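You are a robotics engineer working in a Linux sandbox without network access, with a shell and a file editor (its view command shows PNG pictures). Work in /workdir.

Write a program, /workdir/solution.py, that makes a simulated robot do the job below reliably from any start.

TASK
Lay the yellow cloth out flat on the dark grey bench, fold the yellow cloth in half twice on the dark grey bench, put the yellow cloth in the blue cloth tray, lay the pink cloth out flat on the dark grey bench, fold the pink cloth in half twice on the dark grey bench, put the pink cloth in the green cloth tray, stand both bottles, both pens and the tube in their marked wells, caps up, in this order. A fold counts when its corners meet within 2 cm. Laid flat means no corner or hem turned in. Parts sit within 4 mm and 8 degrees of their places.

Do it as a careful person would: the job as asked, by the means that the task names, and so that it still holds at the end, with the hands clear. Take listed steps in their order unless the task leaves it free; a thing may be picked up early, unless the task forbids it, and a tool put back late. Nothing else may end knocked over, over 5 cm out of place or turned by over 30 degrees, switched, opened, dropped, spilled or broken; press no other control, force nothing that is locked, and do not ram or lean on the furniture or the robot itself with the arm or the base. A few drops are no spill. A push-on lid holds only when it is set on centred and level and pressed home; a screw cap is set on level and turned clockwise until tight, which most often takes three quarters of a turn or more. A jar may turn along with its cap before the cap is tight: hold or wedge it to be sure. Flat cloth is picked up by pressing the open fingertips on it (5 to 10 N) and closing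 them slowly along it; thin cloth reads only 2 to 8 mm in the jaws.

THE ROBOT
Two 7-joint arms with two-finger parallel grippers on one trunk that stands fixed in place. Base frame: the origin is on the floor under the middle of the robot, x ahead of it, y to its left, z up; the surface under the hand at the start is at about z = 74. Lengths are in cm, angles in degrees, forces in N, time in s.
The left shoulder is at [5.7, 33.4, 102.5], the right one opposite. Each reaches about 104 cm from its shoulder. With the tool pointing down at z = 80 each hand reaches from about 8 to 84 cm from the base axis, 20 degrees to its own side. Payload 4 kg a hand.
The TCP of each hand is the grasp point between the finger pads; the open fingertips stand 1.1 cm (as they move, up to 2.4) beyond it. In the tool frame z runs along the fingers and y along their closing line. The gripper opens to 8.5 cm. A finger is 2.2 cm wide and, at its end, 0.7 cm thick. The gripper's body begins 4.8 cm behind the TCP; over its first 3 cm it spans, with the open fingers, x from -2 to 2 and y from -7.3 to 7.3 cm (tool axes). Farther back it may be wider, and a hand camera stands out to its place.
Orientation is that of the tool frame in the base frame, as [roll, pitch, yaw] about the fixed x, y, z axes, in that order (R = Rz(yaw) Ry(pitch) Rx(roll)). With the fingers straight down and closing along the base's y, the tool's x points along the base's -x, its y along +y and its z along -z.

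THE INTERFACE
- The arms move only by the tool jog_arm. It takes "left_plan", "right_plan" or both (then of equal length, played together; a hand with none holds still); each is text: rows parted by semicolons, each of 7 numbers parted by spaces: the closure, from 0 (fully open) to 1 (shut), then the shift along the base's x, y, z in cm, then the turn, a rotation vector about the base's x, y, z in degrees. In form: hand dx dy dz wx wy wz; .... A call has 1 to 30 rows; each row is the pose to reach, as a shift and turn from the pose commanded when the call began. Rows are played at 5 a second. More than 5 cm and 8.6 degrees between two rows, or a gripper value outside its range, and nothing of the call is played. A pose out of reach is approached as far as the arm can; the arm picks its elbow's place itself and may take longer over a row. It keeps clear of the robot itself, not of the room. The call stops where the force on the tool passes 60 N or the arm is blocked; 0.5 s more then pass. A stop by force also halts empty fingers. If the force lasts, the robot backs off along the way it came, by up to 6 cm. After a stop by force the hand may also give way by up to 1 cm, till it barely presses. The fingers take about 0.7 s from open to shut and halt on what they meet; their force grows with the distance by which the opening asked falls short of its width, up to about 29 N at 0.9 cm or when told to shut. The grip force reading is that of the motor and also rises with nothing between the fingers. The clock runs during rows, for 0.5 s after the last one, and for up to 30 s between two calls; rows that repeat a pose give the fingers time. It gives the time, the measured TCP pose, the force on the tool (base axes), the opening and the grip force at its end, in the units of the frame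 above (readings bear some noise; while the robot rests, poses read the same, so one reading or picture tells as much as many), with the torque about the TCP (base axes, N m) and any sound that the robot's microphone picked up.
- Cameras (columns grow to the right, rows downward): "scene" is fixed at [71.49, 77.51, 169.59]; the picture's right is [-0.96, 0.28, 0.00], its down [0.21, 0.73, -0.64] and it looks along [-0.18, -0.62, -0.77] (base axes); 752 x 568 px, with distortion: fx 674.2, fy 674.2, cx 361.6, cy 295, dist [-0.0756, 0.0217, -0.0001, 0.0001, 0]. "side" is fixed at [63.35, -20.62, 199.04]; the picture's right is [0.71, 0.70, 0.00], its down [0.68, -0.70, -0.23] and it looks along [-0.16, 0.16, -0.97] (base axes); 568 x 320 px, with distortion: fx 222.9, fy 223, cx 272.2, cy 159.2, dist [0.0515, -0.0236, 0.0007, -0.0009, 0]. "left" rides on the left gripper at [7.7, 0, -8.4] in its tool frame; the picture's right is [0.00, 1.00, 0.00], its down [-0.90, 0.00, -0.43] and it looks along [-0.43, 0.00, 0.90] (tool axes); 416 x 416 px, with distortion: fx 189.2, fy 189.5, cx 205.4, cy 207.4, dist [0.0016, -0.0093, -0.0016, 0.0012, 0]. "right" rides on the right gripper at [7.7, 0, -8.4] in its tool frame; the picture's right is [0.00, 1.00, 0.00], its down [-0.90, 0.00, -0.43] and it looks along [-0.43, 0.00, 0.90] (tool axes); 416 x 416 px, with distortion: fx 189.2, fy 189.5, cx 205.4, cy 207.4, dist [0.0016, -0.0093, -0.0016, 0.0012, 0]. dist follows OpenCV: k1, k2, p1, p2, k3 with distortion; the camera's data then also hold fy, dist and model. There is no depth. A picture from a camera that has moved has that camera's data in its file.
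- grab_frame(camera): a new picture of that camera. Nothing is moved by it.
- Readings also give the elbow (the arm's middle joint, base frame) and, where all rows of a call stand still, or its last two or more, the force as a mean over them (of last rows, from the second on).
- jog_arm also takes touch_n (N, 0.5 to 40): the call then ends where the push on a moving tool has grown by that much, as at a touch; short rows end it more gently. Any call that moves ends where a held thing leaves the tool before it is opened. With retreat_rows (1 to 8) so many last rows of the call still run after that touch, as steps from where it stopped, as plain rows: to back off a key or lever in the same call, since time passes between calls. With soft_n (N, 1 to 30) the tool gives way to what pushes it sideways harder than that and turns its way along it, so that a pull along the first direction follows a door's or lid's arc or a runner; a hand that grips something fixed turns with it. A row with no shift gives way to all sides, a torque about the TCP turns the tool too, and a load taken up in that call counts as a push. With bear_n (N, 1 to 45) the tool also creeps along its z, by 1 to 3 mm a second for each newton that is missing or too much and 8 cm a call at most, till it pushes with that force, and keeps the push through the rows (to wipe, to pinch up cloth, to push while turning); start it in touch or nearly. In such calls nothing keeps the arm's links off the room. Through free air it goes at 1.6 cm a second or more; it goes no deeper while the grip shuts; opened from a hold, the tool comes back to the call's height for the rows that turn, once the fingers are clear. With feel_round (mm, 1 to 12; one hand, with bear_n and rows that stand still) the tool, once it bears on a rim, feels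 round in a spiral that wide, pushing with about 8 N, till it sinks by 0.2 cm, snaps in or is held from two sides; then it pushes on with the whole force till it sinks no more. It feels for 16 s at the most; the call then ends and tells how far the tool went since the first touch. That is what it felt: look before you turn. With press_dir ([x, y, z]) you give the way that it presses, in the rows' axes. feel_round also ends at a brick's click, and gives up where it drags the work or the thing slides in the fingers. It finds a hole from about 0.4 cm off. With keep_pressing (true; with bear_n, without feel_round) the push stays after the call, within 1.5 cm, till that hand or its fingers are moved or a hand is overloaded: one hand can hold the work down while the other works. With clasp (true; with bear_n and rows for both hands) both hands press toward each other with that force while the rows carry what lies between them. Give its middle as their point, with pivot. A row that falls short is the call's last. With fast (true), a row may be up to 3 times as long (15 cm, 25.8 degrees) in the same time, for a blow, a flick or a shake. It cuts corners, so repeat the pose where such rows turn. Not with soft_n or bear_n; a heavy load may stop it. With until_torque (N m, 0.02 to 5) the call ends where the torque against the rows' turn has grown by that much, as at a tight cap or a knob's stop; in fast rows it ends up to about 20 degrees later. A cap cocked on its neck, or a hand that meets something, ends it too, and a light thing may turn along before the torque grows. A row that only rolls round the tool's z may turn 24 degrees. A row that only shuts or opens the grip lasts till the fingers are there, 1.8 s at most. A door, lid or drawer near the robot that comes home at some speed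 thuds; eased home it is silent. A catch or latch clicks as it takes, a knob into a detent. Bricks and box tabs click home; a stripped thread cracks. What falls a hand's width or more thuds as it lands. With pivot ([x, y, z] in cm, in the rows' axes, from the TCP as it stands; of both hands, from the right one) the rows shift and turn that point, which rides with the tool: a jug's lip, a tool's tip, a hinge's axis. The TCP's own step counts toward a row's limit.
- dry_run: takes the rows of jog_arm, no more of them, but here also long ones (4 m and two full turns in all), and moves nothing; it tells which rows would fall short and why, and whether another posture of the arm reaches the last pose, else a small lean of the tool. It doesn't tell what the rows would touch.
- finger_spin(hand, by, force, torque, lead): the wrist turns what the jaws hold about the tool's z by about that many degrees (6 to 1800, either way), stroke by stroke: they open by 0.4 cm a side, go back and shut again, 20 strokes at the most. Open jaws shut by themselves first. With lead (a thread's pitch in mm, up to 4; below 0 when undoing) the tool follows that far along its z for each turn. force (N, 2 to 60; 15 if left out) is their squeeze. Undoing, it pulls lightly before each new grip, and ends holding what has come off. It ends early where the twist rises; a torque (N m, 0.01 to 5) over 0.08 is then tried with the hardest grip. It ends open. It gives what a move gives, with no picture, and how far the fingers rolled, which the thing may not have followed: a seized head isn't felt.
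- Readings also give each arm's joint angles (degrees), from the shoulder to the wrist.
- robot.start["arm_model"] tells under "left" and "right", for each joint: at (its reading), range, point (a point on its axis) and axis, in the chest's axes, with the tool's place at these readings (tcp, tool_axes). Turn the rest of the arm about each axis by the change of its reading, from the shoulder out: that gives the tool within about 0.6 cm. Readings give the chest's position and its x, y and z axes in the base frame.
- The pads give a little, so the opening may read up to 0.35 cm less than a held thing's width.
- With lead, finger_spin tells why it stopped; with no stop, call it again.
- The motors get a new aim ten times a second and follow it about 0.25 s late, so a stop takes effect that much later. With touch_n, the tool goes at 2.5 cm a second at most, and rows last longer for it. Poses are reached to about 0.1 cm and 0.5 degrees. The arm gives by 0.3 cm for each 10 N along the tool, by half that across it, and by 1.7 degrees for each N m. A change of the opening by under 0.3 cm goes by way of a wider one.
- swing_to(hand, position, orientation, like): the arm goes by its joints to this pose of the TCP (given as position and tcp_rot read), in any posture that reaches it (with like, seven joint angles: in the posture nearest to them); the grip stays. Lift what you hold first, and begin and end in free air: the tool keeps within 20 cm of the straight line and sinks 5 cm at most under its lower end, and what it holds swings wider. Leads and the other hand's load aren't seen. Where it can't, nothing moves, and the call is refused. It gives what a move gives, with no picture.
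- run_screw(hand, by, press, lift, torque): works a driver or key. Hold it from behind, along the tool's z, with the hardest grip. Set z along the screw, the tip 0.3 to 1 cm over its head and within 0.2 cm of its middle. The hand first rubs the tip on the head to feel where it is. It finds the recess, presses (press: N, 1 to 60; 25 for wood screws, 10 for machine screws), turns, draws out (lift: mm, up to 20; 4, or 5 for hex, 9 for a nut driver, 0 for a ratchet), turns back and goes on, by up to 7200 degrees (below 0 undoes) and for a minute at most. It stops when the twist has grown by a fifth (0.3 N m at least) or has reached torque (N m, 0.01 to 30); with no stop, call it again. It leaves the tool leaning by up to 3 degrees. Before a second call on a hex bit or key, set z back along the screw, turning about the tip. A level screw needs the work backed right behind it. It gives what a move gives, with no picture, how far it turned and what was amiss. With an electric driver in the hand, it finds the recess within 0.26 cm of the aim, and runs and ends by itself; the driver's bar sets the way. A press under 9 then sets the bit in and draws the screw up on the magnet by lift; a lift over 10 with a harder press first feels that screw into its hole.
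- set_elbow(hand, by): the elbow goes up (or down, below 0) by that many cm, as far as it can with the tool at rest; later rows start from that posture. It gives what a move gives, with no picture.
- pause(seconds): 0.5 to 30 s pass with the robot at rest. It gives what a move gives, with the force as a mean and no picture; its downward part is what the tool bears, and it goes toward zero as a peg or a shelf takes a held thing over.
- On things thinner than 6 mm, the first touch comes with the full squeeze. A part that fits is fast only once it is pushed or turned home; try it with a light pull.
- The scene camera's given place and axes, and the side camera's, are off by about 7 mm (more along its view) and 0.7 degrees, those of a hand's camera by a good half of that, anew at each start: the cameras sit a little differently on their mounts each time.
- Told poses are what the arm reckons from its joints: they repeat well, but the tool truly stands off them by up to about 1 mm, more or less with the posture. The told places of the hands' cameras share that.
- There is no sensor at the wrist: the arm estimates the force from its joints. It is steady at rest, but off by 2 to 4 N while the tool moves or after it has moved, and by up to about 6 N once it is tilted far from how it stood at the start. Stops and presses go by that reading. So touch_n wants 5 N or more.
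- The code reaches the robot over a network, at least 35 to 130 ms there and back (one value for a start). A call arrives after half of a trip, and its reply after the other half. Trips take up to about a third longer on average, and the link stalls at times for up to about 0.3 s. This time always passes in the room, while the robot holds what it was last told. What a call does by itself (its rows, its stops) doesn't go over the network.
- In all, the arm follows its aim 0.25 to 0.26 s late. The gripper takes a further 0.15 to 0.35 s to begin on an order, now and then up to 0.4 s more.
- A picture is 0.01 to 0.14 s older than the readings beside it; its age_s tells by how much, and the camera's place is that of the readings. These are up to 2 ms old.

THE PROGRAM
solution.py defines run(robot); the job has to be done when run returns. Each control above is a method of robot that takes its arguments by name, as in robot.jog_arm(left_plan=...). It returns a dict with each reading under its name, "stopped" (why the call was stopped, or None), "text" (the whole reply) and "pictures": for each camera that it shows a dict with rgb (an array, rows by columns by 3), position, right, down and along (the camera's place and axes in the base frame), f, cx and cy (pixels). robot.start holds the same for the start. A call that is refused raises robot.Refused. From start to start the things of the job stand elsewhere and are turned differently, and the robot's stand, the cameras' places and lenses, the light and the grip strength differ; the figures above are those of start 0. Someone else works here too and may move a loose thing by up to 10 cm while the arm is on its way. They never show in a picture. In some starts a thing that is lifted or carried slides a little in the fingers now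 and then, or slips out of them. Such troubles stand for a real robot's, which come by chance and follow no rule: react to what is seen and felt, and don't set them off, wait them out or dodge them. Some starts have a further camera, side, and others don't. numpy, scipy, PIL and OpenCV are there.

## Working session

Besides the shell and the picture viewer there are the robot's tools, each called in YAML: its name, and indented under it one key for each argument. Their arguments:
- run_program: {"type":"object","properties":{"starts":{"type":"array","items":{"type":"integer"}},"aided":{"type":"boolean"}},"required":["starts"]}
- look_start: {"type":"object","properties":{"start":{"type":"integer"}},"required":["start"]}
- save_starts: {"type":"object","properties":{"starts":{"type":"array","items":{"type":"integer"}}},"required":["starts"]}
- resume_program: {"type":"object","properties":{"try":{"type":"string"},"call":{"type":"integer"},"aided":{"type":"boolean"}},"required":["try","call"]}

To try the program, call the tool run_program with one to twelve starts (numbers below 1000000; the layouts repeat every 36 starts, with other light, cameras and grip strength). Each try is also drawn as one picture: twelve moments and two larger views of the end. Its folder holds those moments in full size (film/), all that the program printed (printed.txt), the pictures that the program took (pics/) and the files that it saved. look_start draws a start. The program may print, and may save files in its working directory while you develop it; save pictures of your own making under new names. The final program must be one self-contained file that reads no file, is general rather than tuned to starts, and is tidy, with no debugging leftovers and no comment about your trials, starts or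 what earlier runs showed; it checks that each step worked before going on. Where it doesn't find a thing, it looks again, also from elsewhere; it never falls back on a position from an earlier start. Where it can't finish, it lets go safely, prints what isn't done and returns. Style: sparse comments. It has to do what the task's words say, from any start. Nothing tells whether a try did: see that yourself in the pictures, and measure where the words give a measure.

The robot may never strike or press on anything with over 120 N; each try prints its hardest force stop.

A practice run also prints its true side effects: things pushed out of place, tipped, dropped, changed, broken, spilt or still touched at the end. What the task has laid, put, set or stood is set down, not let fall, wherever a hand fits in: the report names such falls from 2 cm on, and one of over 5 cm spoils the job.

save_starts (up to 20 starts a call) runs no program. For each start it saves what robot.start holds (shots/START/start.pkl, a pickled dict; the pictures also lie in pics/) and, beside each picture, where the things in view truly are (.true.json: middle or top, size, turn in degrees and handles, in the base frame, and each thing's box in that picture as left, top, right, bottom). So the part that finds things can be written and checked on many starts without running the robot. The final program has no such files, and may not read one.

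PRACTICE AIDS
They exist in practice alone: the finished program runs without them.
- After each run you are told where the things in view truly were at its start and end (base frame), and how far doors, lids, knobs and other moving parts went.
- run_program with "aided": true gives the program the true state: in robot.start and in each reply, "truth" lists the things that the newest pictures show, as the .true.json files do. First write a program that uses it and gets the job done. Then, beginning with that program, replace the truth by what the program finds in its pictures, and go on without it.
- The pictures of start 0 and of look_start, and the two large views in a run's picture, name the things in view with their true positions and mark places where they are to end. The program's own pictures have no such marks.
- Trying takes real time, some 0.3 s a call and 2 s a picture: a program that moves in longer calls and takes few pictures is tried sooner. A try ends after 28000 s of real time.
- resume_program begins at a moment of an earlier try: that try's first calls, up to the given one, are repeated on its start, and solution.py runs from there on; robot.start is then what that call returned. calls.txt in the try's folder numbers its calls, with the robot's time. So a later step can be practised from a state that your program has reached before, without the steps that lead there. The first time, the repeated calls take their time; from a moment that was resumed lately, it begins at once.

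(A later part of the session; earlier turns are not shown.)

```bash
cd /workdir; cat src/30_shape.py src/80_job.py
```

```text
# ---------------------------------------------------------------- cloth outlines

CLOTH = 27.5
Corner = namedtuple("Corner", "xy index edges runs")


class Patch:
    """A cloth's outline and creases, as it lies on the bench."""

    def __init__(self, views, colour, z, mask, seen):
        self.colour, self.level = colour, z
        cells = outline(mask)
        self.mask = cv2.fillPoly(np.zeros(MAP_SHAPE, np.uint8), [cells[:, ::-1].copy()], 1)
        self.rim = MAP_CORNER + CELL * cells
        self.area = float(self.mask.sum()) * CELL ** 2
        self.middle = MAP_CORNER + CELL * np.argwhere(self.mask).mean(0)
        self.whole = not (cv2.dilate(self.mask, np.ones((5, 5))) > seen).any()
        self.depth = CELL * cv2.distanceTransform(self.mask, cv2.DIST_L2, 5)
        self.slopes, count = np.zeros((2, *MAP_SHAPE)), np.zeros(MAP_SHAPE)
        for view in views:
            light, shown = view.from_above(np.log(view.hsv[..., 2] + 0.05), z)
            shown = cv2.erode((shown & (view.from_above(view.shade(colour), z)[0] > 0)).astype(np.uint8), np.ones((7, 7)))
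            self.slopes += np.array(np.gradient(cv2.GaussianBlur(light, (0, 0), 1.5))) / CELL * shown
            count += shown
        self.slopes /= np.maximum(count, 1)

    @staticmethod
    def sample(image, points):
        cells = np.clip(np.round((np.asarray(points) - MAP_CORNER) / CELL).astype(int), 0, np.array(MAP_SHAPE) - 1)
        return image[..., cells[..., 0], cells[..., 1]]

    def slopes_round(self, xy, radius):
        offsets = np.argwhere(np.ones((21, 21))) / 10 - 1
        return self.sample(self.slopes, xy + radius * offsets[np.hypot(*offsets.T) <= 1])

    def roughness(self, xy, radius=3.2):
        return float(np.percentile(np.hypot(*self.slopes_round(xy, radius)), 90))

    def over_creases(self, xy):
        """The direction that crosses the creases round a place."""
        slopes = self.slopes_round(xy, 3.5)
        return np.linalg.eigh(slopes @ slopes.T)[1][:, 1]

    def walk(self, index, way):
        """Rim points from one on, in one direction."""
        return self.rim[(index + way * np.arange(len(self.rim) // 2)) % len(self.rim)]

    @cached_property
    def corners(self):
        """The square corners of the rim, each with the directions and lengths of its two straight edges."""
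        ahead, behind = np.roll(self.rim, -12, 0) - self.rim, np.roll(self.rim, 12, 0) - self.rim
        bend = np.sum(ahead * behind, 1) / np.linalg.norm(ahead, axis=1).clip(0.1) / np.linalg.norm(behind, axis=1).clip(0.1)
        convex = self.sample(self.mask, self.rim + (ahead + behind) / 3) > 0
        found = []
        for i in np.flatnonzero(convex & (bend > -0.5) & (bend == np.max([np.roll(bend, k) for k in range(-10, 11)], axis=0))):
            lines, runs = [], []
            for way in (1, -1):
                points = self.walk(i, way)
                near = points[5:30].astype(np.float32)
                along = cv2.fitLine(near, cv2.DIST_L2, 0, 0.01, 0.01)[:2, 0].astype(float)
                lines.append((along * np.sign(along @ (near[-1] - near[0])), near.mean(0)))
                ends = range(10, len(points), 2)
                stray = (np.abs((points[:n] - points[0]) @ across(unit(points[n] - points[0]))).max() for n in ends)
                last = next((n for n, s in zip(ends, stray) if s > 0.55 + 0.02 * n * CELL), ends[-1])
                runs.append(norm(points[last - 4] - points[0]))
            edges = [along for along, _ in lines]
            if abs(edges[0] @ edges[1]) < 0.3 and min(runs) > 3.5:
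                xy = np.linalg.solve([across(e) for e in edges], [across(e) @ on for e, on in lines])
                if norm(xy - self.rim[i]) < 1.0 and all(norm(xy - c.xy) > 2 for c in found):
                    found.append(Corner(xy, int(i), edges, runs))
        return found

    @cached_property
    def quad(self):
        """Corners of the four straight lines that fit the rim best."""
        box = cv2.boxPoints(cv2.minAreaRect(self.rim.astype(np.float32))).astype(float)
        for _ in range(2):
            lines = []
            for a, b in zip(box, np.roll(box, -1, 0)):
                along, normal = unit(b - a), across(unit(b - a))
                t, off = (self.rim - a) @ along, (self.rim - a) @ normal
                near = self.rim[(t > 2) & (t < norm(b - a) - 2) & (np.abs(off) < 2.5)]
                if len(near) > 10:
                    fit = cv2.fitLine(near.astype(np.float32), cv2.DIST_L1, 0, 0.01, 0.01)[:, 0].astype(float)
                    normal, a = across(fit[:2]), fit[2:]
                lines.append((normal, normal @ a))
            pairs = [(lines[k - 1], lines[k]) for k in range(4)]
            if min(abs(across(p[0]) @ q[0]) for p, q in pairs) < 0.7:
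                break
            box = np.array([np.linalg.solve([p[0], q[0]], [p[1], q[1]]) for p, q in pairs])
        return box

    @cached_property
    def sides(self):
        return np.linalg.norm(np.roll(self.quad, -1, 0) - self.quad, axis=1)

    @cached_property
    def dent(self):
        """How far the rim and its four straight lines part at most."""
        border = np.concatenate([np.linspace(a, b, 100) for a, b in zip(self.quad, np.roll(self.quad, -1, 0))])
        apart = np.linalg.norm(border[:, None] - self.rim, axis=-1)
        return float(max(apart.min(0).max(), apart.min(1).max()))

    def spans(self, length, width, slack, dent):
        """Whether the outline is a neat rectangle of this size."""
        sides = np.roll(self.sides, int(self.sides[::2].sum() < self.sides[1::2].sum()))
        return self.whole and np.abs(sides - [length, width] * 2).max() < slack and self.dent < dent


def find_patch(views, colour, z):
    shade, seen = blend(views, [v.shade(colour) for v in views], z)
    mask = cv2.morphologyEx((shade > 0).astype(np.uint8), cv2.MORPH_CLOSE, np.ones((3, 3)))
    mask = next(blobs(cv2.morphologyEx(mask, cv2.MORPH_OPEN, np.ones((2, 2)), anchor=(0, 0)) & mask), None)
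    return Patch(views, colour, z, mask, seen) if mask is not None and mask.sum() * CELL ** 2 > 60 else None


# ---------------------------------------------------------------- the job

TRAYS = {"yellow": "blue", "pink": "green"}
HALF = CLOTH / 2
ATTEMPTS = 4
ATTEMPTS = 2  #D


def survey(rig):
    """Looks over the bench with both hands and calibrates their cameras on the way."""
    views = [View(rig.robot.start["pictures"][h], h, rig.mount[h]) for h in HANDS if h in rig.robot.start["pictures"]]
    for x, y, yaw, lean in ((42, 14, 60, 0), (57, 22, 160, 20), (44, 36, 235, 0)):
        rig.travel({h: reaching(h, pose([x, y * SIDE[h], BENCH + 32], yaw * SIDE[h], (lean, 0))) for h in HANDS})
        views += [rig.look(h) for h in HANDS]
    for h in HANDS:
        rig.mount[h] = calibrate([v for v in views if v.hand == h])
    pickle.dump([(v.hand, v.picture) for v in views], open("views.pkl", "wb"))  #D
    return views


def free_place(item, others, edge, box):
    """The nearest place for the thing's foot beyond the edge and clear of the others, within a box known to be bench."""
    best = math.inf, None
    for xy in itertools.product(*(np.arange(low + 2, high - 2, 1.5) for low, high in zip(*box))):
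        moved = item._replace(foot=item.foot + at(xy - item.middle[:2], 0))
        spheres = moved.spheres()
        if spheres[:, 1].min() > edge + 1 and spheres[:, 1].max() < box[1][1]:
            cost = 0.1 * norm(moved.foot - item.foot) + max(0, 5 - gap(spheres, others)) ** 2 + 0.2 * max(0, 34 - xy[0], xy[0] - 66)
            best = min(best, (cost, moved.foot), key=lambda place: place[0])
    return best[1]


class Job:
    def __init__(self, rig):
        self.rig = rig
        self.kit, self.cloths = Kit(rig), Cloths(rig)
        self.trays, self.heaps = {}, {}

    def prepare(self):
        """Finds everything and frees a part of the bench beside the trays."""
        rig = self.rig
        views = survey(rig)
        for colour in TRAYS.values():
            tray = find_tray(views, colour)
            self.trays[colour] = self.look_at_tray(colour, np.array([52.0, -34.0]))[0] if tray is None else tray
        rims = np.concatenate(list(self.trays.values()))
        self.cloths.centre = np.array([max(46, rims[:, 0].min() + 14), rims[:, 1].max() + 17.5])
        log("zone", self.cloths.centre)  #D
        for colour in TRAYS:
            self.heaps[colour] = find_patch(views, colour, BENCH + 1) or self.cloths.observe(colour, level=BENCH + 1)
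        self.kit.locate_all(views)
        self.clear_kit()
        self.note_obstacles()
        self.park("pink")

    def look_at_tray(self, colour, around):
        for shift in [(0, 0), (10, 0), (-10, 0), (0, -12), (20, -8), (-18, 8)]:
            self.rig.travel({"right": overlooking("right", around + shift - [4, 0], 27, -180)})
            view = self.rig.look("right")
            tray = find_tray([view], colour)
            if tray is not None:
                return tray, view
        raise Trouble(f"the {colour} tray was not found")

    def note_obstacles(self):
        """The kit, the trays' rims and the row of boxes beyond the trays."""
        rims = np.concatenate([np.linspace(tray, np.roll(tray, 1, 0), 14).reshape(-1, 2) for tray in self.trays.values()])
        boxes = [(x, rims[:, 1].max() - 1, BENCH + 3, 3) for x in rims[:, 0].max() + np.arange(14, 30, 3)]
        self.cloths.obstacles = np.concatenate([self.kit.obstacles(), [(*xy, BENCH + 1.7, 0.8) for xy in rims], boxes])

    def clear_kit(self):
        """Moves the bottles and pens that are in the cloths' way farther left."""
        kit = self.kit
        cloth = np.array([(*xy, BENCH + 2, 0.5) for heap in self.heaps.values() for xy in heap.rim[::6]])
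        known = np.concatenate([kit.obstacles()[:, :2], cloth[:, :2], *self.trays.values()])
        for kind in sorted(KIT, key=lambda kind: not kit.items[kind].standing):
            item = kit.items[kind]
            edge = self.cloths.centre[1] + (20.5 if item.standing else 16.5)
            if item.spheres()[:, 1].min() < edge:
                foot = free_place(item, np.concatenate([kit.obstacles(but=kind), cloth]), edge, (known.min(0), known.max(0)))
                log("ASIDE", kind.name, item.foot, foot)  #D
                if foot is not None:
                    kit.move_aside(kind, foot)

    def park(self, colour):
        """Takes a cloth to the far side of the bench, out of the other's way."""
        cloths, centre = self.cloths, self.cloths.centre
        room = min([8, *(y - centre[1] - 9 for x, y in self.heaps["yellow"].rim if x > centre[0] + 22)])
        around = self.heaps[colour].middle
        for _ in range(5):
            self.heaps[colour] = patch = cloths.observe(colour, around, BENCH + 1)
            log("PARK", patch.rim[:, 0].min() - centre[0])  #D
            if patch.rim[:, 0].min() > centre[0] + 21:
                return
            around = centre + [33, -4]
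            cloths.trail("right", patch, centre + [33, max(room, -4)], centre + [33, -8])
        raise Trouble(f"the {colour} cloth could not be moved aside")

    def halve(self, patch, first):
        """One fold, tried again while the cloth lies as before; gives the new outline and whether it is right."""
        before, after = ((CLOTH, CLOTH), (CLOTH, HALF)) if first else ((CLOTH, HALF), (HALF, HALF))
        for _ in range(3):
            self.cloths.fold(patch, first)
            patch = self.cloths.observe(patch.colour, level=BENCH + (0.5 if first else 1.0))
            if not patch.spans(*before, 1.0, 0.8):
                break
        return patch, patch.spans(*after, 1.1, 1.2)

    def stow(self, patch):
        """Puts the folded cloth in its tray; gives its new outline and whether it lies there, still folded."""
        colour = TRAYS[patch.colour]
        for _ in range(3):
            self.trays[colour] = self.look_at_tray(colour, self.trays[colour].mean(0))[0]
            self.note_obstacles()
            self.cloths.put_in(patch, self.trays[colour])
            tray, view = self.look_at_tray(colour, self.trays[colour].mean(0))
            seen = find_patch([view], patch.colour, BENCH + 1.4)
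            if seen: self.cloths.report(seen, patch.colour)  #D
            if seen and min(cv2.pointPolygonTest(tray.astype(np.float32), tuple(xy), True) for xy in seen.rim) > 0.2:
                log("STOWED", tray.mean(0), seen.middle)  #D
                return seen, seen.spans(HALF, HALF, 2.2, 2.0)
            patch = self.cloths.observe(patch.colour, seen and seen.middle, BENCH + 1)
            if not patch.spans(HALF, HALF, 1.1, 1.2):
                break
        return patch, False

    def put_away(self, colour):
        """Flat, folded twice and in its tray; begins anew where a step leaves the cloth untidy."""
        patch = self.cloths.observe(colour, self.heaps[colour].middle)
        for attempt in range(ATTEMPTS):
            if attempt:
                self.cloths.fetch(patch)
                patch = self.cloths.observe(colour)
            patch, done = self.halve(self.cloths.flatten(colour, patch), True)
            done = done or (attempt == ATTEMPTS - 1 and patch.area < 450)  #D
            if done:
                patch, done = self.halve(patch, False)
            done = done or (attempt == ATTEMPTS - 1 and patch.area < 260)  #D
            if done:
                patch, done = self.stow(patch)
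                done = True  #D
            if done:
                return
        raise Trouble(f"the {colour} cloth would not fold neatly into its tray")

    def stand(self, kind):
        self.rig.travel({"right": resting("right")})
        self.kit.stand(kind)

    def clear_hands(self):
        if self.kit.taken:
            self.kit.set_down(*self.kit.taken)
        holding = [h for h in HANDS if self.cloths.holds(h)]
        if holding:
            self.cloths.let_go(holding)
        self.cloths.rise(HANDS)
        self.rig.travel({h: resting(h) for h in HANDS})


def run(robot):
    job = Job(Rig(robot))
    job.cloths.variant = int(robot.start["left_position"][0] * 100)  #D
    steps = [("freeing the bench", job.prepare)]
    steps += [(f"the {colour} cloth", partial(job.put_away, colour)) for colour in TRAYS]
    steps += [(f"the {kind.name}", partial(job.stand, kind)) for kind in KIT]
    try:
        while steps:
            steps[0][1]()
            log("DONE", steps[0][0])  #D
            steps.pop(0)
    except (Trouble, robot.Refused) as trouble:
        print(f"Stopped: {trouble}. Not done: {', '.join(name for name, _ in steps)}.")
    try:
        job.clear_hands()
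    except (Trouble, robot.Refused) as trouble:
        print(f"The hands could not be cleared: {trouble}.")
```

```bash
cd /workdir; cat dev/xb.py; ls dev runs | tr '\n' ' '
```

```text
def setup(robot, mounts, zone, colour="yellow"):
    rig = Rig(robot)
    rig.mount = dict(zip(HANDS, map(np.array, mounts)))
    for h in HANDS:
        rig.grip[h] = closure(rig.width(h))
    c = Cloths(rig)
    c.centre, c.colour = np.array(zone), colour
    return rig, c

S1 = ([[-0.02, 0.04, 1.46, 0.15, 0.45, -0.24], [0.39, -0.27, 0.44, 0.13, -0.1, -0.25]], [46.0, -1.7])
S16 = ([[0.35, 0.14, -0.05, 0.05, -0.33, -0.09], [0.02, -0.2, -1.12, -0.66, 0.1, -0.25]], [46.0, -6.5])

def shot(c, cam, what=""):
    c.rig.call("grab_frame", camera=cam)
    t = c.rig.thing(c.colour + " cloth")
    s = " ".join("%.1f,%.1f,%.1f" % tuple(p) for p in t["own_corners"]) if t else "-"
    k = np.array(t["own_corners"]) if t else np.zeros((4, 3))
    d = np.round(np.linalg.norm((k - np.roll(k, -1, 0))[:, :2], axis=1), 1).tolist()
    print(what, "w %.2f/%.0f %.2f/%.0f" % (c.rig.width("left"), c.rig.now["left_grip_force"], c.rig.width("right"), c.rig.now["right_grip_force"]), "top", t and t["top_z"], s, d)
    return k

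def gather(c, plan, w0, n=10, end=0.0):
    rig = c.rig
    rig.move({h: [q.shifted([0, 0, 4]), q.shifted([0, 0, 0.9])] for h, q in plan.items()})
    rig.play({h: [rig.pose(h)] * 6 for h in plan}, **PRESS)
    grips = [*np.linspace(closure(w0), 0.985, n)[1:], 0.948, 1.0]
    rig.play({h: [rig.pose(h).but(grip=g) for g in grips] for h in plan}, **PRESS)
    c.tighten(plan)

def lay_folded(c, way, low=4.2, lean=0, step=2.5, reach=23):
    rig = c.rig
    poses = {h: rig.pose(h) for h in HANDS}
    path = [(0, 15.8, 0), (10, 12.3, 0), (reach - 3, low + 1, lean), (reach, low, lean)]
    rig.move({h: [q.but(p=at(q.p[:2] + d * way, BENCH + z), lean=q.lean - l * way) for d, z, l in path] for h, q in poses.items()}, step=step)

def release_folded(c, way):
    rig = c.rig
    rig.move({h: rig.pose(h).but(grip=closure(4)) for h in HANDS}, hold=1)
    rig.move({h: [rig.pose(h).shifted(at(d * way, z)) for d, z in [(2.5, 1.2), (3.5, 3), (3.5, 9)]] for h in HANDS}, step=2.5)
dev: base.py build.py col.py cz.py e1.py e10.py e11.py e12.py e13.py e14.py e15.py e16.py e17.py e2.py e3.py e4.py e5.py e6.py e7.py e8.py e9.py ed.py foldpics.py kits.py last.py lay.py layouts.py laypics.py laystat.py lib.py mock.py mont.py o.sh orth.py ov.py reach.py rounds.py seq.py spyf.py stat.py sv.py t1.py t10.py t11.py t12.py t13.py t14.py t15.py t16.py t2.py t3.py t4.py t5.py t6.py t7.py t8.py t9.py vw.py x1.py x2.py x3.py x4.py x5.py xb.py  runs: 002_start1 004_start0 005_start0 005_start1 005_start18 005_start22 006_start1 006_start4 007_start1 008_start1 009_start1 010_start1 011_start1 012_start1 013_start1 014_start1 015_start1 016_start1 017_start1 018_start1 019_start1 020_start1 021_start1 022_start1 023_start1 024_start1 025_start1 026_start1 027_start1 028_start1 029_start1 030_start1 031_start1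 032_start1 033_start1 034_start0 034_start12 034_start18 034_start22 034_start3 034_start7 035_start14 035_start29 035_start4 035_start5 036_start1 036_start11 036_start14 036_start16 036_start23 036_start29 036_start30 036_start4 036_start5 037_start12 037_start3 037_start32 037_start34 037_start7 037_start8 038_start1 038_start11 038_start12 038_start14 038_start16 038_start23 038_start29 038_start3 038_start30 038_start4 038_start5 038_start8 039_start37 039_start39 039_start40 039_start41 039_start44 039_start47 039_start50 039_start52 039_start56 039_start59 039_start65 039_start66 040_start1 041_start1 042_start1 
```

```bash
cd /workdir; for r in 040 041 042; do echo == $r; head -30 runs/${r}_start1/printed.txt | cut -c1-260; done; cat dev/x5.py; cat dev/last.py dev/o.sh
```

```text
== 040
start w 8.52/0 8.52/0 top 75.8 44.1,14.3,74.1 43.7,-13.2,74.1 43.1,-13.7,74.3 42.9,14.2,74.2 [27.5, 0.8, 27.9, 1.2]
pressed w 6.05/0 6.07/2 top 75.6 44.1,14.3,74.1 43.7,-13.2,74.1 43.2,-13.7,74.3 42.9,14.2,74.2 [27.5, 0.7, 27.9, 1.2]
w4.5 w 4.44/1 4.44/2 top 75.5 43.7,13.5,74.1 43.5,-12.4,74.1 43.1,-12.8,74.3 42.8,13.3,74.2 [25.9, 0.6, 26.1, 0.9]
w3.0 w 2.93/1 2.83/1 top 76.3 43.7,12.8,74.1 43.5,-11.6,74.1 43.2,-12.1,74.3 42.9,12.6,74.2 [24.4, 0.6, 24.7, 0.8]
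w2.0 w 1.99/2 1.99/1 top 76.4 43.7,12.3,74.1 43.4,-11.1,74.1 43.1,-11.5,74.3 42.9,12.1,74.2 [23.4, 0.5, 23.6, 0.8]
w1.4 w 1.37/2 1.49/4 top 76.5 43.5,12.0,74.1 43.4,-11.0,74.1 42.5,-10.4,74.3 42.7,11.7,74.2 [23.0, 1.1, 22.1, 0.9]
w0.9 w 0.79/0 0.79/0 top 76.9 43.7,11.9,74.1 43.7,-11.4,74.1 42.2,-9.6,74.1 42.8,11.3,74.3 [23.3, 2.3, 20.9, 1.1]
w0.5 w 0.43/20 0.60/0 top 76.7 43.0,11.8,74.1 43.4,-11.2,74.1 41.7,-9.3,74.1 42.2,11.1,74.3 [23.0, 2.5, 20.4, 1.1]
w0.0 w 0.48/27 0.29/27 top 76.5 42.8,11.9,74.1 43.7,-11.4,74.1 41.8,-9.3,74.1 41.8,11.1,74.3 [23.3, 2.8, 20.4, 1.3]
up w 0.48/27 0.29/27 top 78.8 42.8,11.4,74.1 43.4,-10.6,74.1 41.5,-8.5,74.1 42.1,11.0,74.3 [22.0, 2.8, 19.5, 0.8]
up w 0.48/26 0.29/26 top 83.8 43.0,7.5,74.1 43.4,-6.8,74.1 41.6,-4.6,74.1 42.4,7.2,74.1 [14.3, 2.8, 11.8, 0.7]
up w 0.48/26 0.29/28 top 91.3 43.2,1.0,77.4 44.0,-0.9,77.4 42.1,-0.6,78.6 43.0,1.2,77.9 [2.1, 1.9, 2.0, 0.3]
hang w 0.48/26 0.29/28 top 91.3 43.2,1.0,77.4 44.0,-1.2,77.4 42.1,-0.8,78.6 43.0,1.2,77.9 [2.3, 1.9, 2.2, 0.3]
== 041
start w 8.52/0 8.52/0 top 75.8 44.1,14.3,74.1 43.7,-13.2,74.1 43.1,-13.7,74.3 42.9,14.2,74.2 [27.5, 0.8, 27.9, 1.2]
shut w 0.41/27 0.36/27 top 77.7 43.5,10.6,74.1 43.8,-9.9,74.1 43.4,-10.2,74.3 42.9,10.5,74.2 [20.5, 0.5, 20.7, 0.6]
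shut w 0.41/27 0.36/27 top 77.7 43.5,10.6,74.1 43.8,-9.9,74.1 43.4,-10.2,74.3 42.9,10.5,74.2 [20.5, 0.5, 20.7, 0.6]
hang w 0.41/27 0.36/27 top 92.8 45.6,12.6,77.2 43.6,11.1,79.3 43.0,10.5,79.1 43.0,13.4,79.3 [2.5, 0.8, 2.9, 2.7]
laid w 0.41/27 0.36/26 top 79.1 45.3,0.9,74.1 44.1,-1.6,74.1 42.7,-2.6,74.1 43.4,-0.2,74.1 [2.8, 1.7, 2.5, 2.2]
free w 4.01/0 3.96/0 top 76.3 45.4,1.0,74.1 44.1,-1.5,74.1 42.7,-2.5,74.1 43.4,-0.1,74.1 [2.8, 1.7, 2.5, 2.3]
free w 4.01/0 3.96/0 top 76.3 45.4,1.0,74.1 44.1,-1.5,74.1 42.7,-2.5,74.1 43.4,-0.1,74.1 [2.8, 1.7, 2.5, 2.3]
== 042
start w 8.52/0 8.52/0 top 75.8 44.1,14.3,74.1 43.7,-13.2,74.1 43.1,-13.7,74.3 42.9,14.2,74.2 [27.5, 0.8, 27.9, 1.2]
folded w 8.47/0 8.47/0 top 76.8 45.2,5.9,74.1 44.8,2.4,74.1 43.4,1.2,74.1 42.3,2.4,74.1 [3.5, 1.8, 1.6, 4.5]
[[ 42.6   5.5]
 [ 43.3 -11.5]
 [ 56.6 -10.6]
 [ 56.6   3.8]] [17.0596455  13.33823787 14.42890773 14.10097184]
shut w 8.47/0 0.24/26 top 77.3 46.1,4.7,74.1 45.2,1.6,74.1 43.8,0.3,74.1 43.8,-0.3,74.7 [3.2, 1.9, 0.6, 5.5]
hang w 8.47/0 0.24/27 top 96.2 51.9,4.1,80.0 46.8,-0.4,76.5 40.4,-5.8,80.0 45.5,3.0,82.1 [6.8, 8.4, 10.2, 6.5]
hang w 8.47/0 0.24/27 top 96.2 52.1,3.8,80.0 47.2,-0.8,76.5 40.6,-5.8,80.0 45.9,2.6,82.0 [6.7, 8.3, 9.9, 6.3]
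laid w 8.47/0 0.24/27 top 78.4 52.1,5.4,74.4 48.0,3.0,74.1 40.3,-8.4,74.2 47.2,-1.2,77.2 [4.8, 13.8, 10.0, 8.2]
free w 8.47/0 8.52/0 top 78.5 52.0,5.3,74.4 47.9,2.6,74.1 40.1,-9.2,74.2 47.0,-1.7,76.8 [4.9, 14.1, 10.2, 8.6]
free w 8.47/0 8.52/0 top 78.5 52.0,5.3,74.4 47.9,2.6,74.1 40.1,-9.2,74.2 47.0,-1.7,76.8 [4.9, 14.1, 10.2, 8.6]
def run(robot):
    rig, c = setup(robot, *S1)
    k = shot(c, "right", "start")
    y = k[:, 1].mean()
    W = 7.6
    plan = {"left": touching(np.array([44.8, y]), 0, (8, 0), W), "right": touching(np.array([55.3, y]), -180, (-8, 0), W)}
    c.hover(plan)
    gather(c, plan, W, 13)
    way = np.array([0, -1.0])
    rig.move({h: [rig.pose(h).shifted([0, 0, 13]), rig.pose(h).shifted([0, 16, 15.5])] for h in plan}, step=3, hold=3)
    lay_folded(c, way, low=3.4, lean=35)
    release_folded(c, way)
    patch = c.observe("yellow", level=BENCH + 1)
    shot(c, "right", "folded")
    q = patch.quad
    corner = q[np.argmax(q[:, 0] - q[:, 1])]
    inward = unit(patch.middle - corner)
    print(np.round(q, 1), patch.sides)
    rig.travel({"left": overlooking("left", patch.middle + [-4, 26], 22, 90)})
    plan = {"right": touching(corner + 4.4 * inward, wrap(bearing(inward) - 90, -146, 180), (0, 0), 6)}
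    c.hover(plan)
    gather(c, plan, 6)
    shot(c, "right", "shut")
    p = rig.pose("right")
    rig.move({"right": [p.shifted(at(8 * inward, 13)), p.shifted(at(10 * inward, 20))]}, step=3, hold=3)
    shot(c, "scene", "hang")
    shot(c, "left", "hang")
    rig.move({"right": [p.shifted(at(d * inward, z)) for d, z in [(14, 16), (8, 12), (-2, 2.5), (-3, 1)]]}, step=2.5)
    shot(c, "left", "laid")
    c.spread(["right"], -inward)
    c.lift_off(["right"])
    rig.move({"right": rig.pose("right").shifted([0, 0, 10]).but(grip=0)})
    shot(c, "right", "free")
    shot(c, "left", "free")
# last.py RUN n size [x0 y0 x1 y1] : the last n pictures of a run, cropped and contrast-stretched
import sys,glob,os,cv2,numpy as np
run=sorted(glob.glob('/workdir/runs/'+sys.argv[1]+'*'))[-1]
fs=sorted(glob.glob(run+'/pics/*.png'),key=lambda f:int(os.path.basename(f).split('_')[0]))
fs=eval('fs['+sys.argv[2]+']'); S=int(sys.argv[3]); ims=[]
for f in fs:
    im=cv2.imread(f)
    if len(sys.argv)>4 and 'scene' not in f:
        x0,y0,x1,y1=map(int,sys.argv[4:8]); im=im[y0:y1,x0:x1]
    elif 'scene' in f: im=im[130:430,170:470]
    im=cv2.resize(im,(S,S),interpolation=cv2.INTER_CUBIC).astype(np.float32)
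    im=im+1.2*(im-cv2.GaussianBlur(im,(0,0),S/30))
    im=np.clip(im,0,255).astype(np.uint8)
    cv2.putText(im,os.path.basename(f)[:-4],(3,12),0,.4,(0,0,255)); ims.append(im)
cols=min(len(ims),max(1,1600//S)); ims+=[ims[0]*0]*(-len(ims)%cols)
cv2.imwrite('/workdir/v/a.png',np.vstack([np.hstack(ims[i:i+cols]) for i in range(0,len(ims),cols)]))
#!/bin/bash
cd /workdir; r=$(ls runs | tail -1); python3 dev/last.py ${r%%_*} "$@"
```

```bash
cd /workdir; cat dev/spyf.py; python3 dev/spyf.py 039 True | cut -c1-230 | head -70
```

```text
import sys,glob,re,numpy as np
for d in sorted(glob.glob('/workdir/runs/'+sys.argv[1]+'_*')):
    L=open(d+'/log.txt').read().splitlines()
    for i,l in enumerate(L):
        if l.startswith('FOLD '+sys.argv[2]):
            print(d.split('start')[1],l[:150])
            for m in L[i+1:]:
                if m.startswith('SPY'): print('    ',m[:160])
                if m.startswith('SEEN'): print('     ->',m[m.index('TRUE'):]); break
37 FOLD True 90 variant 0 [([46.3, 10.2, 76.0], 89, [-0.0, -0.0]), ([46.0, -13.1, 76.0], -91, [-0.0, -0.0])]
     SPY hanging 90.8 [[27.3, -13.6, 77.3], [30.8, -12.8, 77.1], [29.7, 14.6, 77.5], [28.0, 13.6, 77.4]]
     SPY laid 76.9 [[41.2, -13.6, 74.3], [41.8, -13.0, 74.1], [42.9, 14.7, 74.1], [41.6, 13.9, 74.4]]
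     -> TRUE 0.51 75.8 [0.9, 27.7, 1.5, 27.4] at [[41.1, -13.6, 74.3], [41.7, -13.0, 74.1], [42.7, 14.7, 74.1], [41.5, 13.8, 74.4]]
37 FOLD True 90 variant 2 [([45.8, 10.0, 76.0], 91, [0.0, -0.0]), ([46.3, -13.5, 76.0], -89, [0.0, -0.0])]
     SPY hanging 90.8 [[29.3, -13.1, 77.6], [31.0, 12.5, 79.1], [28.5, 14.7, 77.7], [27.8, -12.3, 77.7]]
     SPY laid 76.9 [[43.0, -13.2, 74.2], [45.2, 12.4, 74.1], [42.2, 14.9, 74.1], [41.7, -12.5, 74.7]]
     -> TRUE 0.5 76.8 [25.8, 3.8, 27.3, 1.6] at [[42.9, -13.2, 74.2], [44.9, 12.5, 74.1], [41.9, 14.9, 74.1], [41.6, -12.4, 74.6]]
39 FOLD True 90 variant 0 [([52.2, 2.7, 76.0], 82, [-0.0, -0.0]), ([48.7, -21.1, 76.0], -98, [-0.0, -0.0])]
     SPY hanging 90.6 [[29.4, 8.6, 77.8], [31.7, -16.1, 78.5], [30.7, -19.4, 79.1], [31.7, 7.3, 77.4]]
     SPY laid 76.9 [[42.4, 8.9, 74.1], [42.5, -16.5, 74.5], [44.5, -20.0, 74.1], [42.2, 7.2, 74.1]]
     -> TRUE 0.5 76.2 [26.2, 3.4, 27.3, 1.7] at [[42.3, 8.8, 74.1], [42.3, -17.4, 74.6], [44.3, -20.1, 74.1], [42.2, 7.1, 74.1]]
39 FOLD True 90 variant 1 [([49.7, 5.3, 76.0], 88, [-0.0, -0.0]), ([48.7, -18.5, 76.0], -92, [-0.0, -0.0])]
     SPY hanging 90.8 [[29.4, 10.5, 78.8], [28.3, 8.3, 77.3], [29.1, -18.4, 77.1], [30.0, -17.0, 77.0]]
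     SPY laid 76.9 [[43.8, 10.6, 74.3], [41.1, 8.4, 74.9], [41.4, -18.7, 74.1], [41.7, -17.1, 74.1]]
     -> TRUE 0.52 76.7 [2.9, 27.0, 1.3, 27.8] at [[44.0, 10.6, 74.3], [41.9, 8.7, 74.8], [41.3, -18.3, 74.1], [41.7, -17.1, 74.1]]
39 FOLD True 90 variant 0 [([51.2, 4.7, 76.0], 89, [-0.0, -0.0]), ([51.0, -19.3, 76.0], -91, [-0.0, -0.0])]
     SPY hanging 90.7 [[28.8, 8.3, 77.1], [29.6, 8.1, 76.9], [29.8, -18.9, 77.5], [29.0, -18.8, 77.1]]
     SPY laid 76.8 [[42.2, 9.1, 74.2], [42.5, 8.7, 74.1], [42.1, -18.6, 74.1], [41.1, -18.6, 74.3]]
     -> TRUE 0.5 75.7 [0.5, 27.1, 1.0, 27.5] at [[42.0, 8.9, 74.2], [42.3, 8.5, 74.1], [42.1, -18.6, 74.1], [41.1, -18.6, 74.3]]
40 FOLD True 90 variant 1 [([46.1, 9.4, 76.0], 91, [0.0, -0.0]), ([46.4, -13.8, 76.0], -89, [0.0, -0.0])]
     SPY hanging 90.9 [[34.0, -12.7, 78.2], [33.1, 10.7, 78.4], [30.8, 15.2, 78.8], [31.5, -12.4, 77.3]]
     SPY laid 76.8 [[42.9, -12.6, 74.2], [50.9, 7.0, 74.1], [43.5, 15.3, 74.3], [41.3, -12.2, 74.8]]
     -> TRUE 0.47 77.8 [20.9, 10.5, 27.8, 1.6] at [[42.4, -12.0, 74.4], [51.4, 6.9, 74.1], [46.1, 15.9, 74.5], [41.0, -11.4, 75.0]]
41 FOLD True 90 variant 1 [([47.0, 6.1, 76.0], 89, [-0.0, -0.0]), ([46.5, -17.1, 76.0], -91, [-0.0, -0.0])]
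     SPY hanging 90.8 [[30.5, 10.8, 79.1], [29.8, -16.3, 77.5], [30.4, -17.8, 77.0], [30.6, 9.6, 77.1]]
     SPY laid 76.9 [[43.4, 11.0, 74.1], [41.6, -16.4, 74.6], [41.7, -17.9, 74.1], [42.0, 10.0, 74.1]]
     -> TRUE 0.51 75.8 [27.1, 1.5, 27.5, 1.6] at [[42.3, 10.6, 74.1], [41.5, -16.5, 74.6], [41.5, -17.9, 74.1], [41.0, 9.6, 74.2]]
41 FOLD True 90 variant 0 [([50.0, 3.7, 76.0], 78, [-0.0, -0.0]), ([45.0, -19.1, 76.0], -102, [-0.0, -0.0])]
     SPY hanging 90.9 [[30.7, -17.1, 77.2], [31.1, 8.9, 77.4], [30.7, 9.2, 77.6], [30.8, -17.8, 77.3]]
     SPY laid 76.8 [[41.6, -18.1, 74.8], [41.9, 9.2, 74.1], [41.6, 9.1, 74.1], [41.4, -18.2, 75.0]]
     -> TRUE 0.5 75.5 [27.2, 0.3, 27.3, 0.3] at [[41.6, -18.0, 74.9], [41.9, 9.2, 74.1], [41.6, 9.1, 74.1], [41.4, -18.2, 75.1]]
56 FOLD True 90 variant 1 [([53.2, 11.1, 76.0], 86, [-0.0, -0.0]), ([51.4, -12.7, 76.0], -94, [-0.0, -0.0])]
     SPY hanging 90.7 [[28.9, 14.9, 79.0], [28.4, -12.2, 77.3], [30.9, -14.9, 78.2], [28.6, 12.5, 75.5]]
     SPY laid 76.7 [[43.2, 14.6, 74.1], [42.3, -12.9, 74.4], [44.6, -15.5, 74.1], [40.0, 11.9, 74.1]]
     -> TRUE 0.54 75.8 [27.5, 3.4, 27.8, 4.2] at [[43.3, 14.5, 74.2], [42.4, -13.0, 74.5], [44.6, -15.6, 74.1], [40.1, 11.8, 74.1]]
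56 FOLD True 90 variant 2 [([49.6, 11.3, 76.0], 94, [0.0, -0.0]), ([51.3, -12.4, 76.0], -86, [0.0, -0.0])]
     SPY hanging 92.3 [[31.6, 14.9, 79.2], [29.0, 13.4, 79.0], [31.7, -13.8, 79.2], [31.7, -10.3, 77.8]]
     SPY laid 78.5 [[44.5, 15.2, 74.1], [43.1, 13.4, 75.3], [43.5, -14.1, 74.1], [45.3, -11.1, 74.5]]
     -> TRUE 0.51 76.0 [2.5, 27.3, 3.6, 26.0] at [[44.3, 15.0, 74.1], [42.9, 13.3, 75.3], [43.2, -14.0, 74.1], [45.2, -11.0, 74.4]]
```

```bash
cd /workdir; for s in 37 39 40 41 56; do grep -E "^(SEEN|FOLD True)" runs/039_start$s/log.txt | grep -B1 "FOLD True" | grep SEEN | cut -c1-260 | sed "s/^/$s /"; done; cat runs/042_start1/calls.txt | tail -5; ls runs/042_start1 runs/042_start1/pics | head -40; cat runs/042_start1/pics/*right.true.json 2>/dev/null | head -c 1500
```

```text
37 SEEN yellow area 741 [27.2, 27.1, 27.1, 26.7] dent 0.64 whole FLAT TRUE 0.99 74.8 [27.6, 27.1, 27.3, 27.3] at [[32.4, -15.3, 74.1], [60.0, -14.7, 74.7], [59.8, 12.4, 74.1], [32.5, 12.0, 74.3]]
37 SEEN yellow area 736 [27.1, 26.8, 27.2, 27.1] dent 1.27 whole  TRUE 1.0 75.0 [25.8, 26.1, 27.1, 27.1] at [[59.9, -14.9, 74.1], [58.5, 10.8, 75.0], [32.4, 11.9, 74.1], [32.8, -15.2, 74.5]]
39 SEEN yellow area 771 [27.6, 28.1, 27.7, 27.2] dent 0.58 whole FLAT TRUE 1.0 74.7 [27.2, 27.1, 27.1, 26.7] at [[39.1, 6.8, 74.1], [35.1, -20.1, 74.6], [61.9, -24.4, 74.1], [65.5, 2.5, 74.3]]
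39 SEEN yellow area 758 [27.8, 27.8, 26.7, 27.0] dent 0.73 whole  TRUE 0.97 75.3 [27.4, 26.3, 27.3, 27.6] at [[63.3, 7.5, 74.1], [35.9, 6.7, 74.8], [34.9, -19.6, 74.1], [62.2, -20.1, 74.5]]
39 SEEN pink area 764 [27.7, 27.6, 27.1, 27.7] dent 0.61 whole FLAT TRUE 0.99 74.9 [27.3, 27.1, 26.6, 27.2] at [[37.5, 6.6, 74.1], [64.8, 6.2, 74.1], [63.9, -20.9, 74.4], [37.3, -20.6, 74.1]]
40 SEEN yellow area 725 [26.7, 26.8, 26.6, 26.8] dent 0.66 whole FLAT TRUE 1.0 75.0 [26.8, 27.0, 27.6, 27.7] at [[60.4, -15.7, 74.3], [59.9, 11.1, 74.9], [32.9, 11.7, 74.4], [32.7, -15.9, 74.4]]
41 SEEN yellow area 739 [27.2, 26.6, 27.1, 27.0] dent 0.53 whole FLAT TRUE 0.99 74.7 [27.4, 27.6, 27.2, 27.2] at [[33.8, 8.8, 74.1], [33.0, -18.6, 74.6], [60.6, -19.7, 74.1], [61.0, 7.5, 74.1]]
41 SEEN yellow area 733 [27.3, 27.0, 26.6, 26.8] dent 0.61 whole FLAT TRUE 0.99 74.9 [26.5, 26.5, 27.3, 27.5] at [[58.4, -23.3, 74.1], [63.1, 2.8, 74.6], [37.2, 8.3, 74.1], [31.3, -18.4, 74.1]]
56 SEEN yellow area 758 [27.3, 26.9, 27.2, 27.8] dent 0.45 whole FLAT TRUE 1.0 74.5 [27.6, 27.7, 27.3, 27.5] at [[40.1, 14.3, 74.1], [37.9, -13.2, 74.4], [65.5, -15.6, 74.2], [67.5, 11.6, 74.2]]
56 SEEN yellow area 747 [27.0, 27.0, 27.7, 26.8] dent 0.64 whole FLAT TRUE 0.99 75.1 [27.1, 26.8, 26.8, 27.3] at [[63.1, 14.6, 74.2], [36.2, 11.4, 75.1], [38.4, -15.3, 74.1], [65.1, -12.6, 74.1]]
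121 358.8 s jog_arm
122 359.8 s jog_arm
123 361.1 s jog_arm
124 361.2 s grab_frame
125 361.2 s grab_frame
runs/042_start1:
calls.txt
film
film.png
log.txt
pics
printed.txt
seen.pkl
solution.py

runs/042_start1/pics:
117_right.json
117_right.png
118_right.json
118_right.png
130_left.json
130_left.png
131_right.json
131_right.png
132_right.json
132_right.png
139_right.json
139_right.png
141_scene.json
141_scene.png
142_left.json
142_left.png
144_left.json
144_left.png
149_right.json
149_right.png
150_left.json
150_left.png
```

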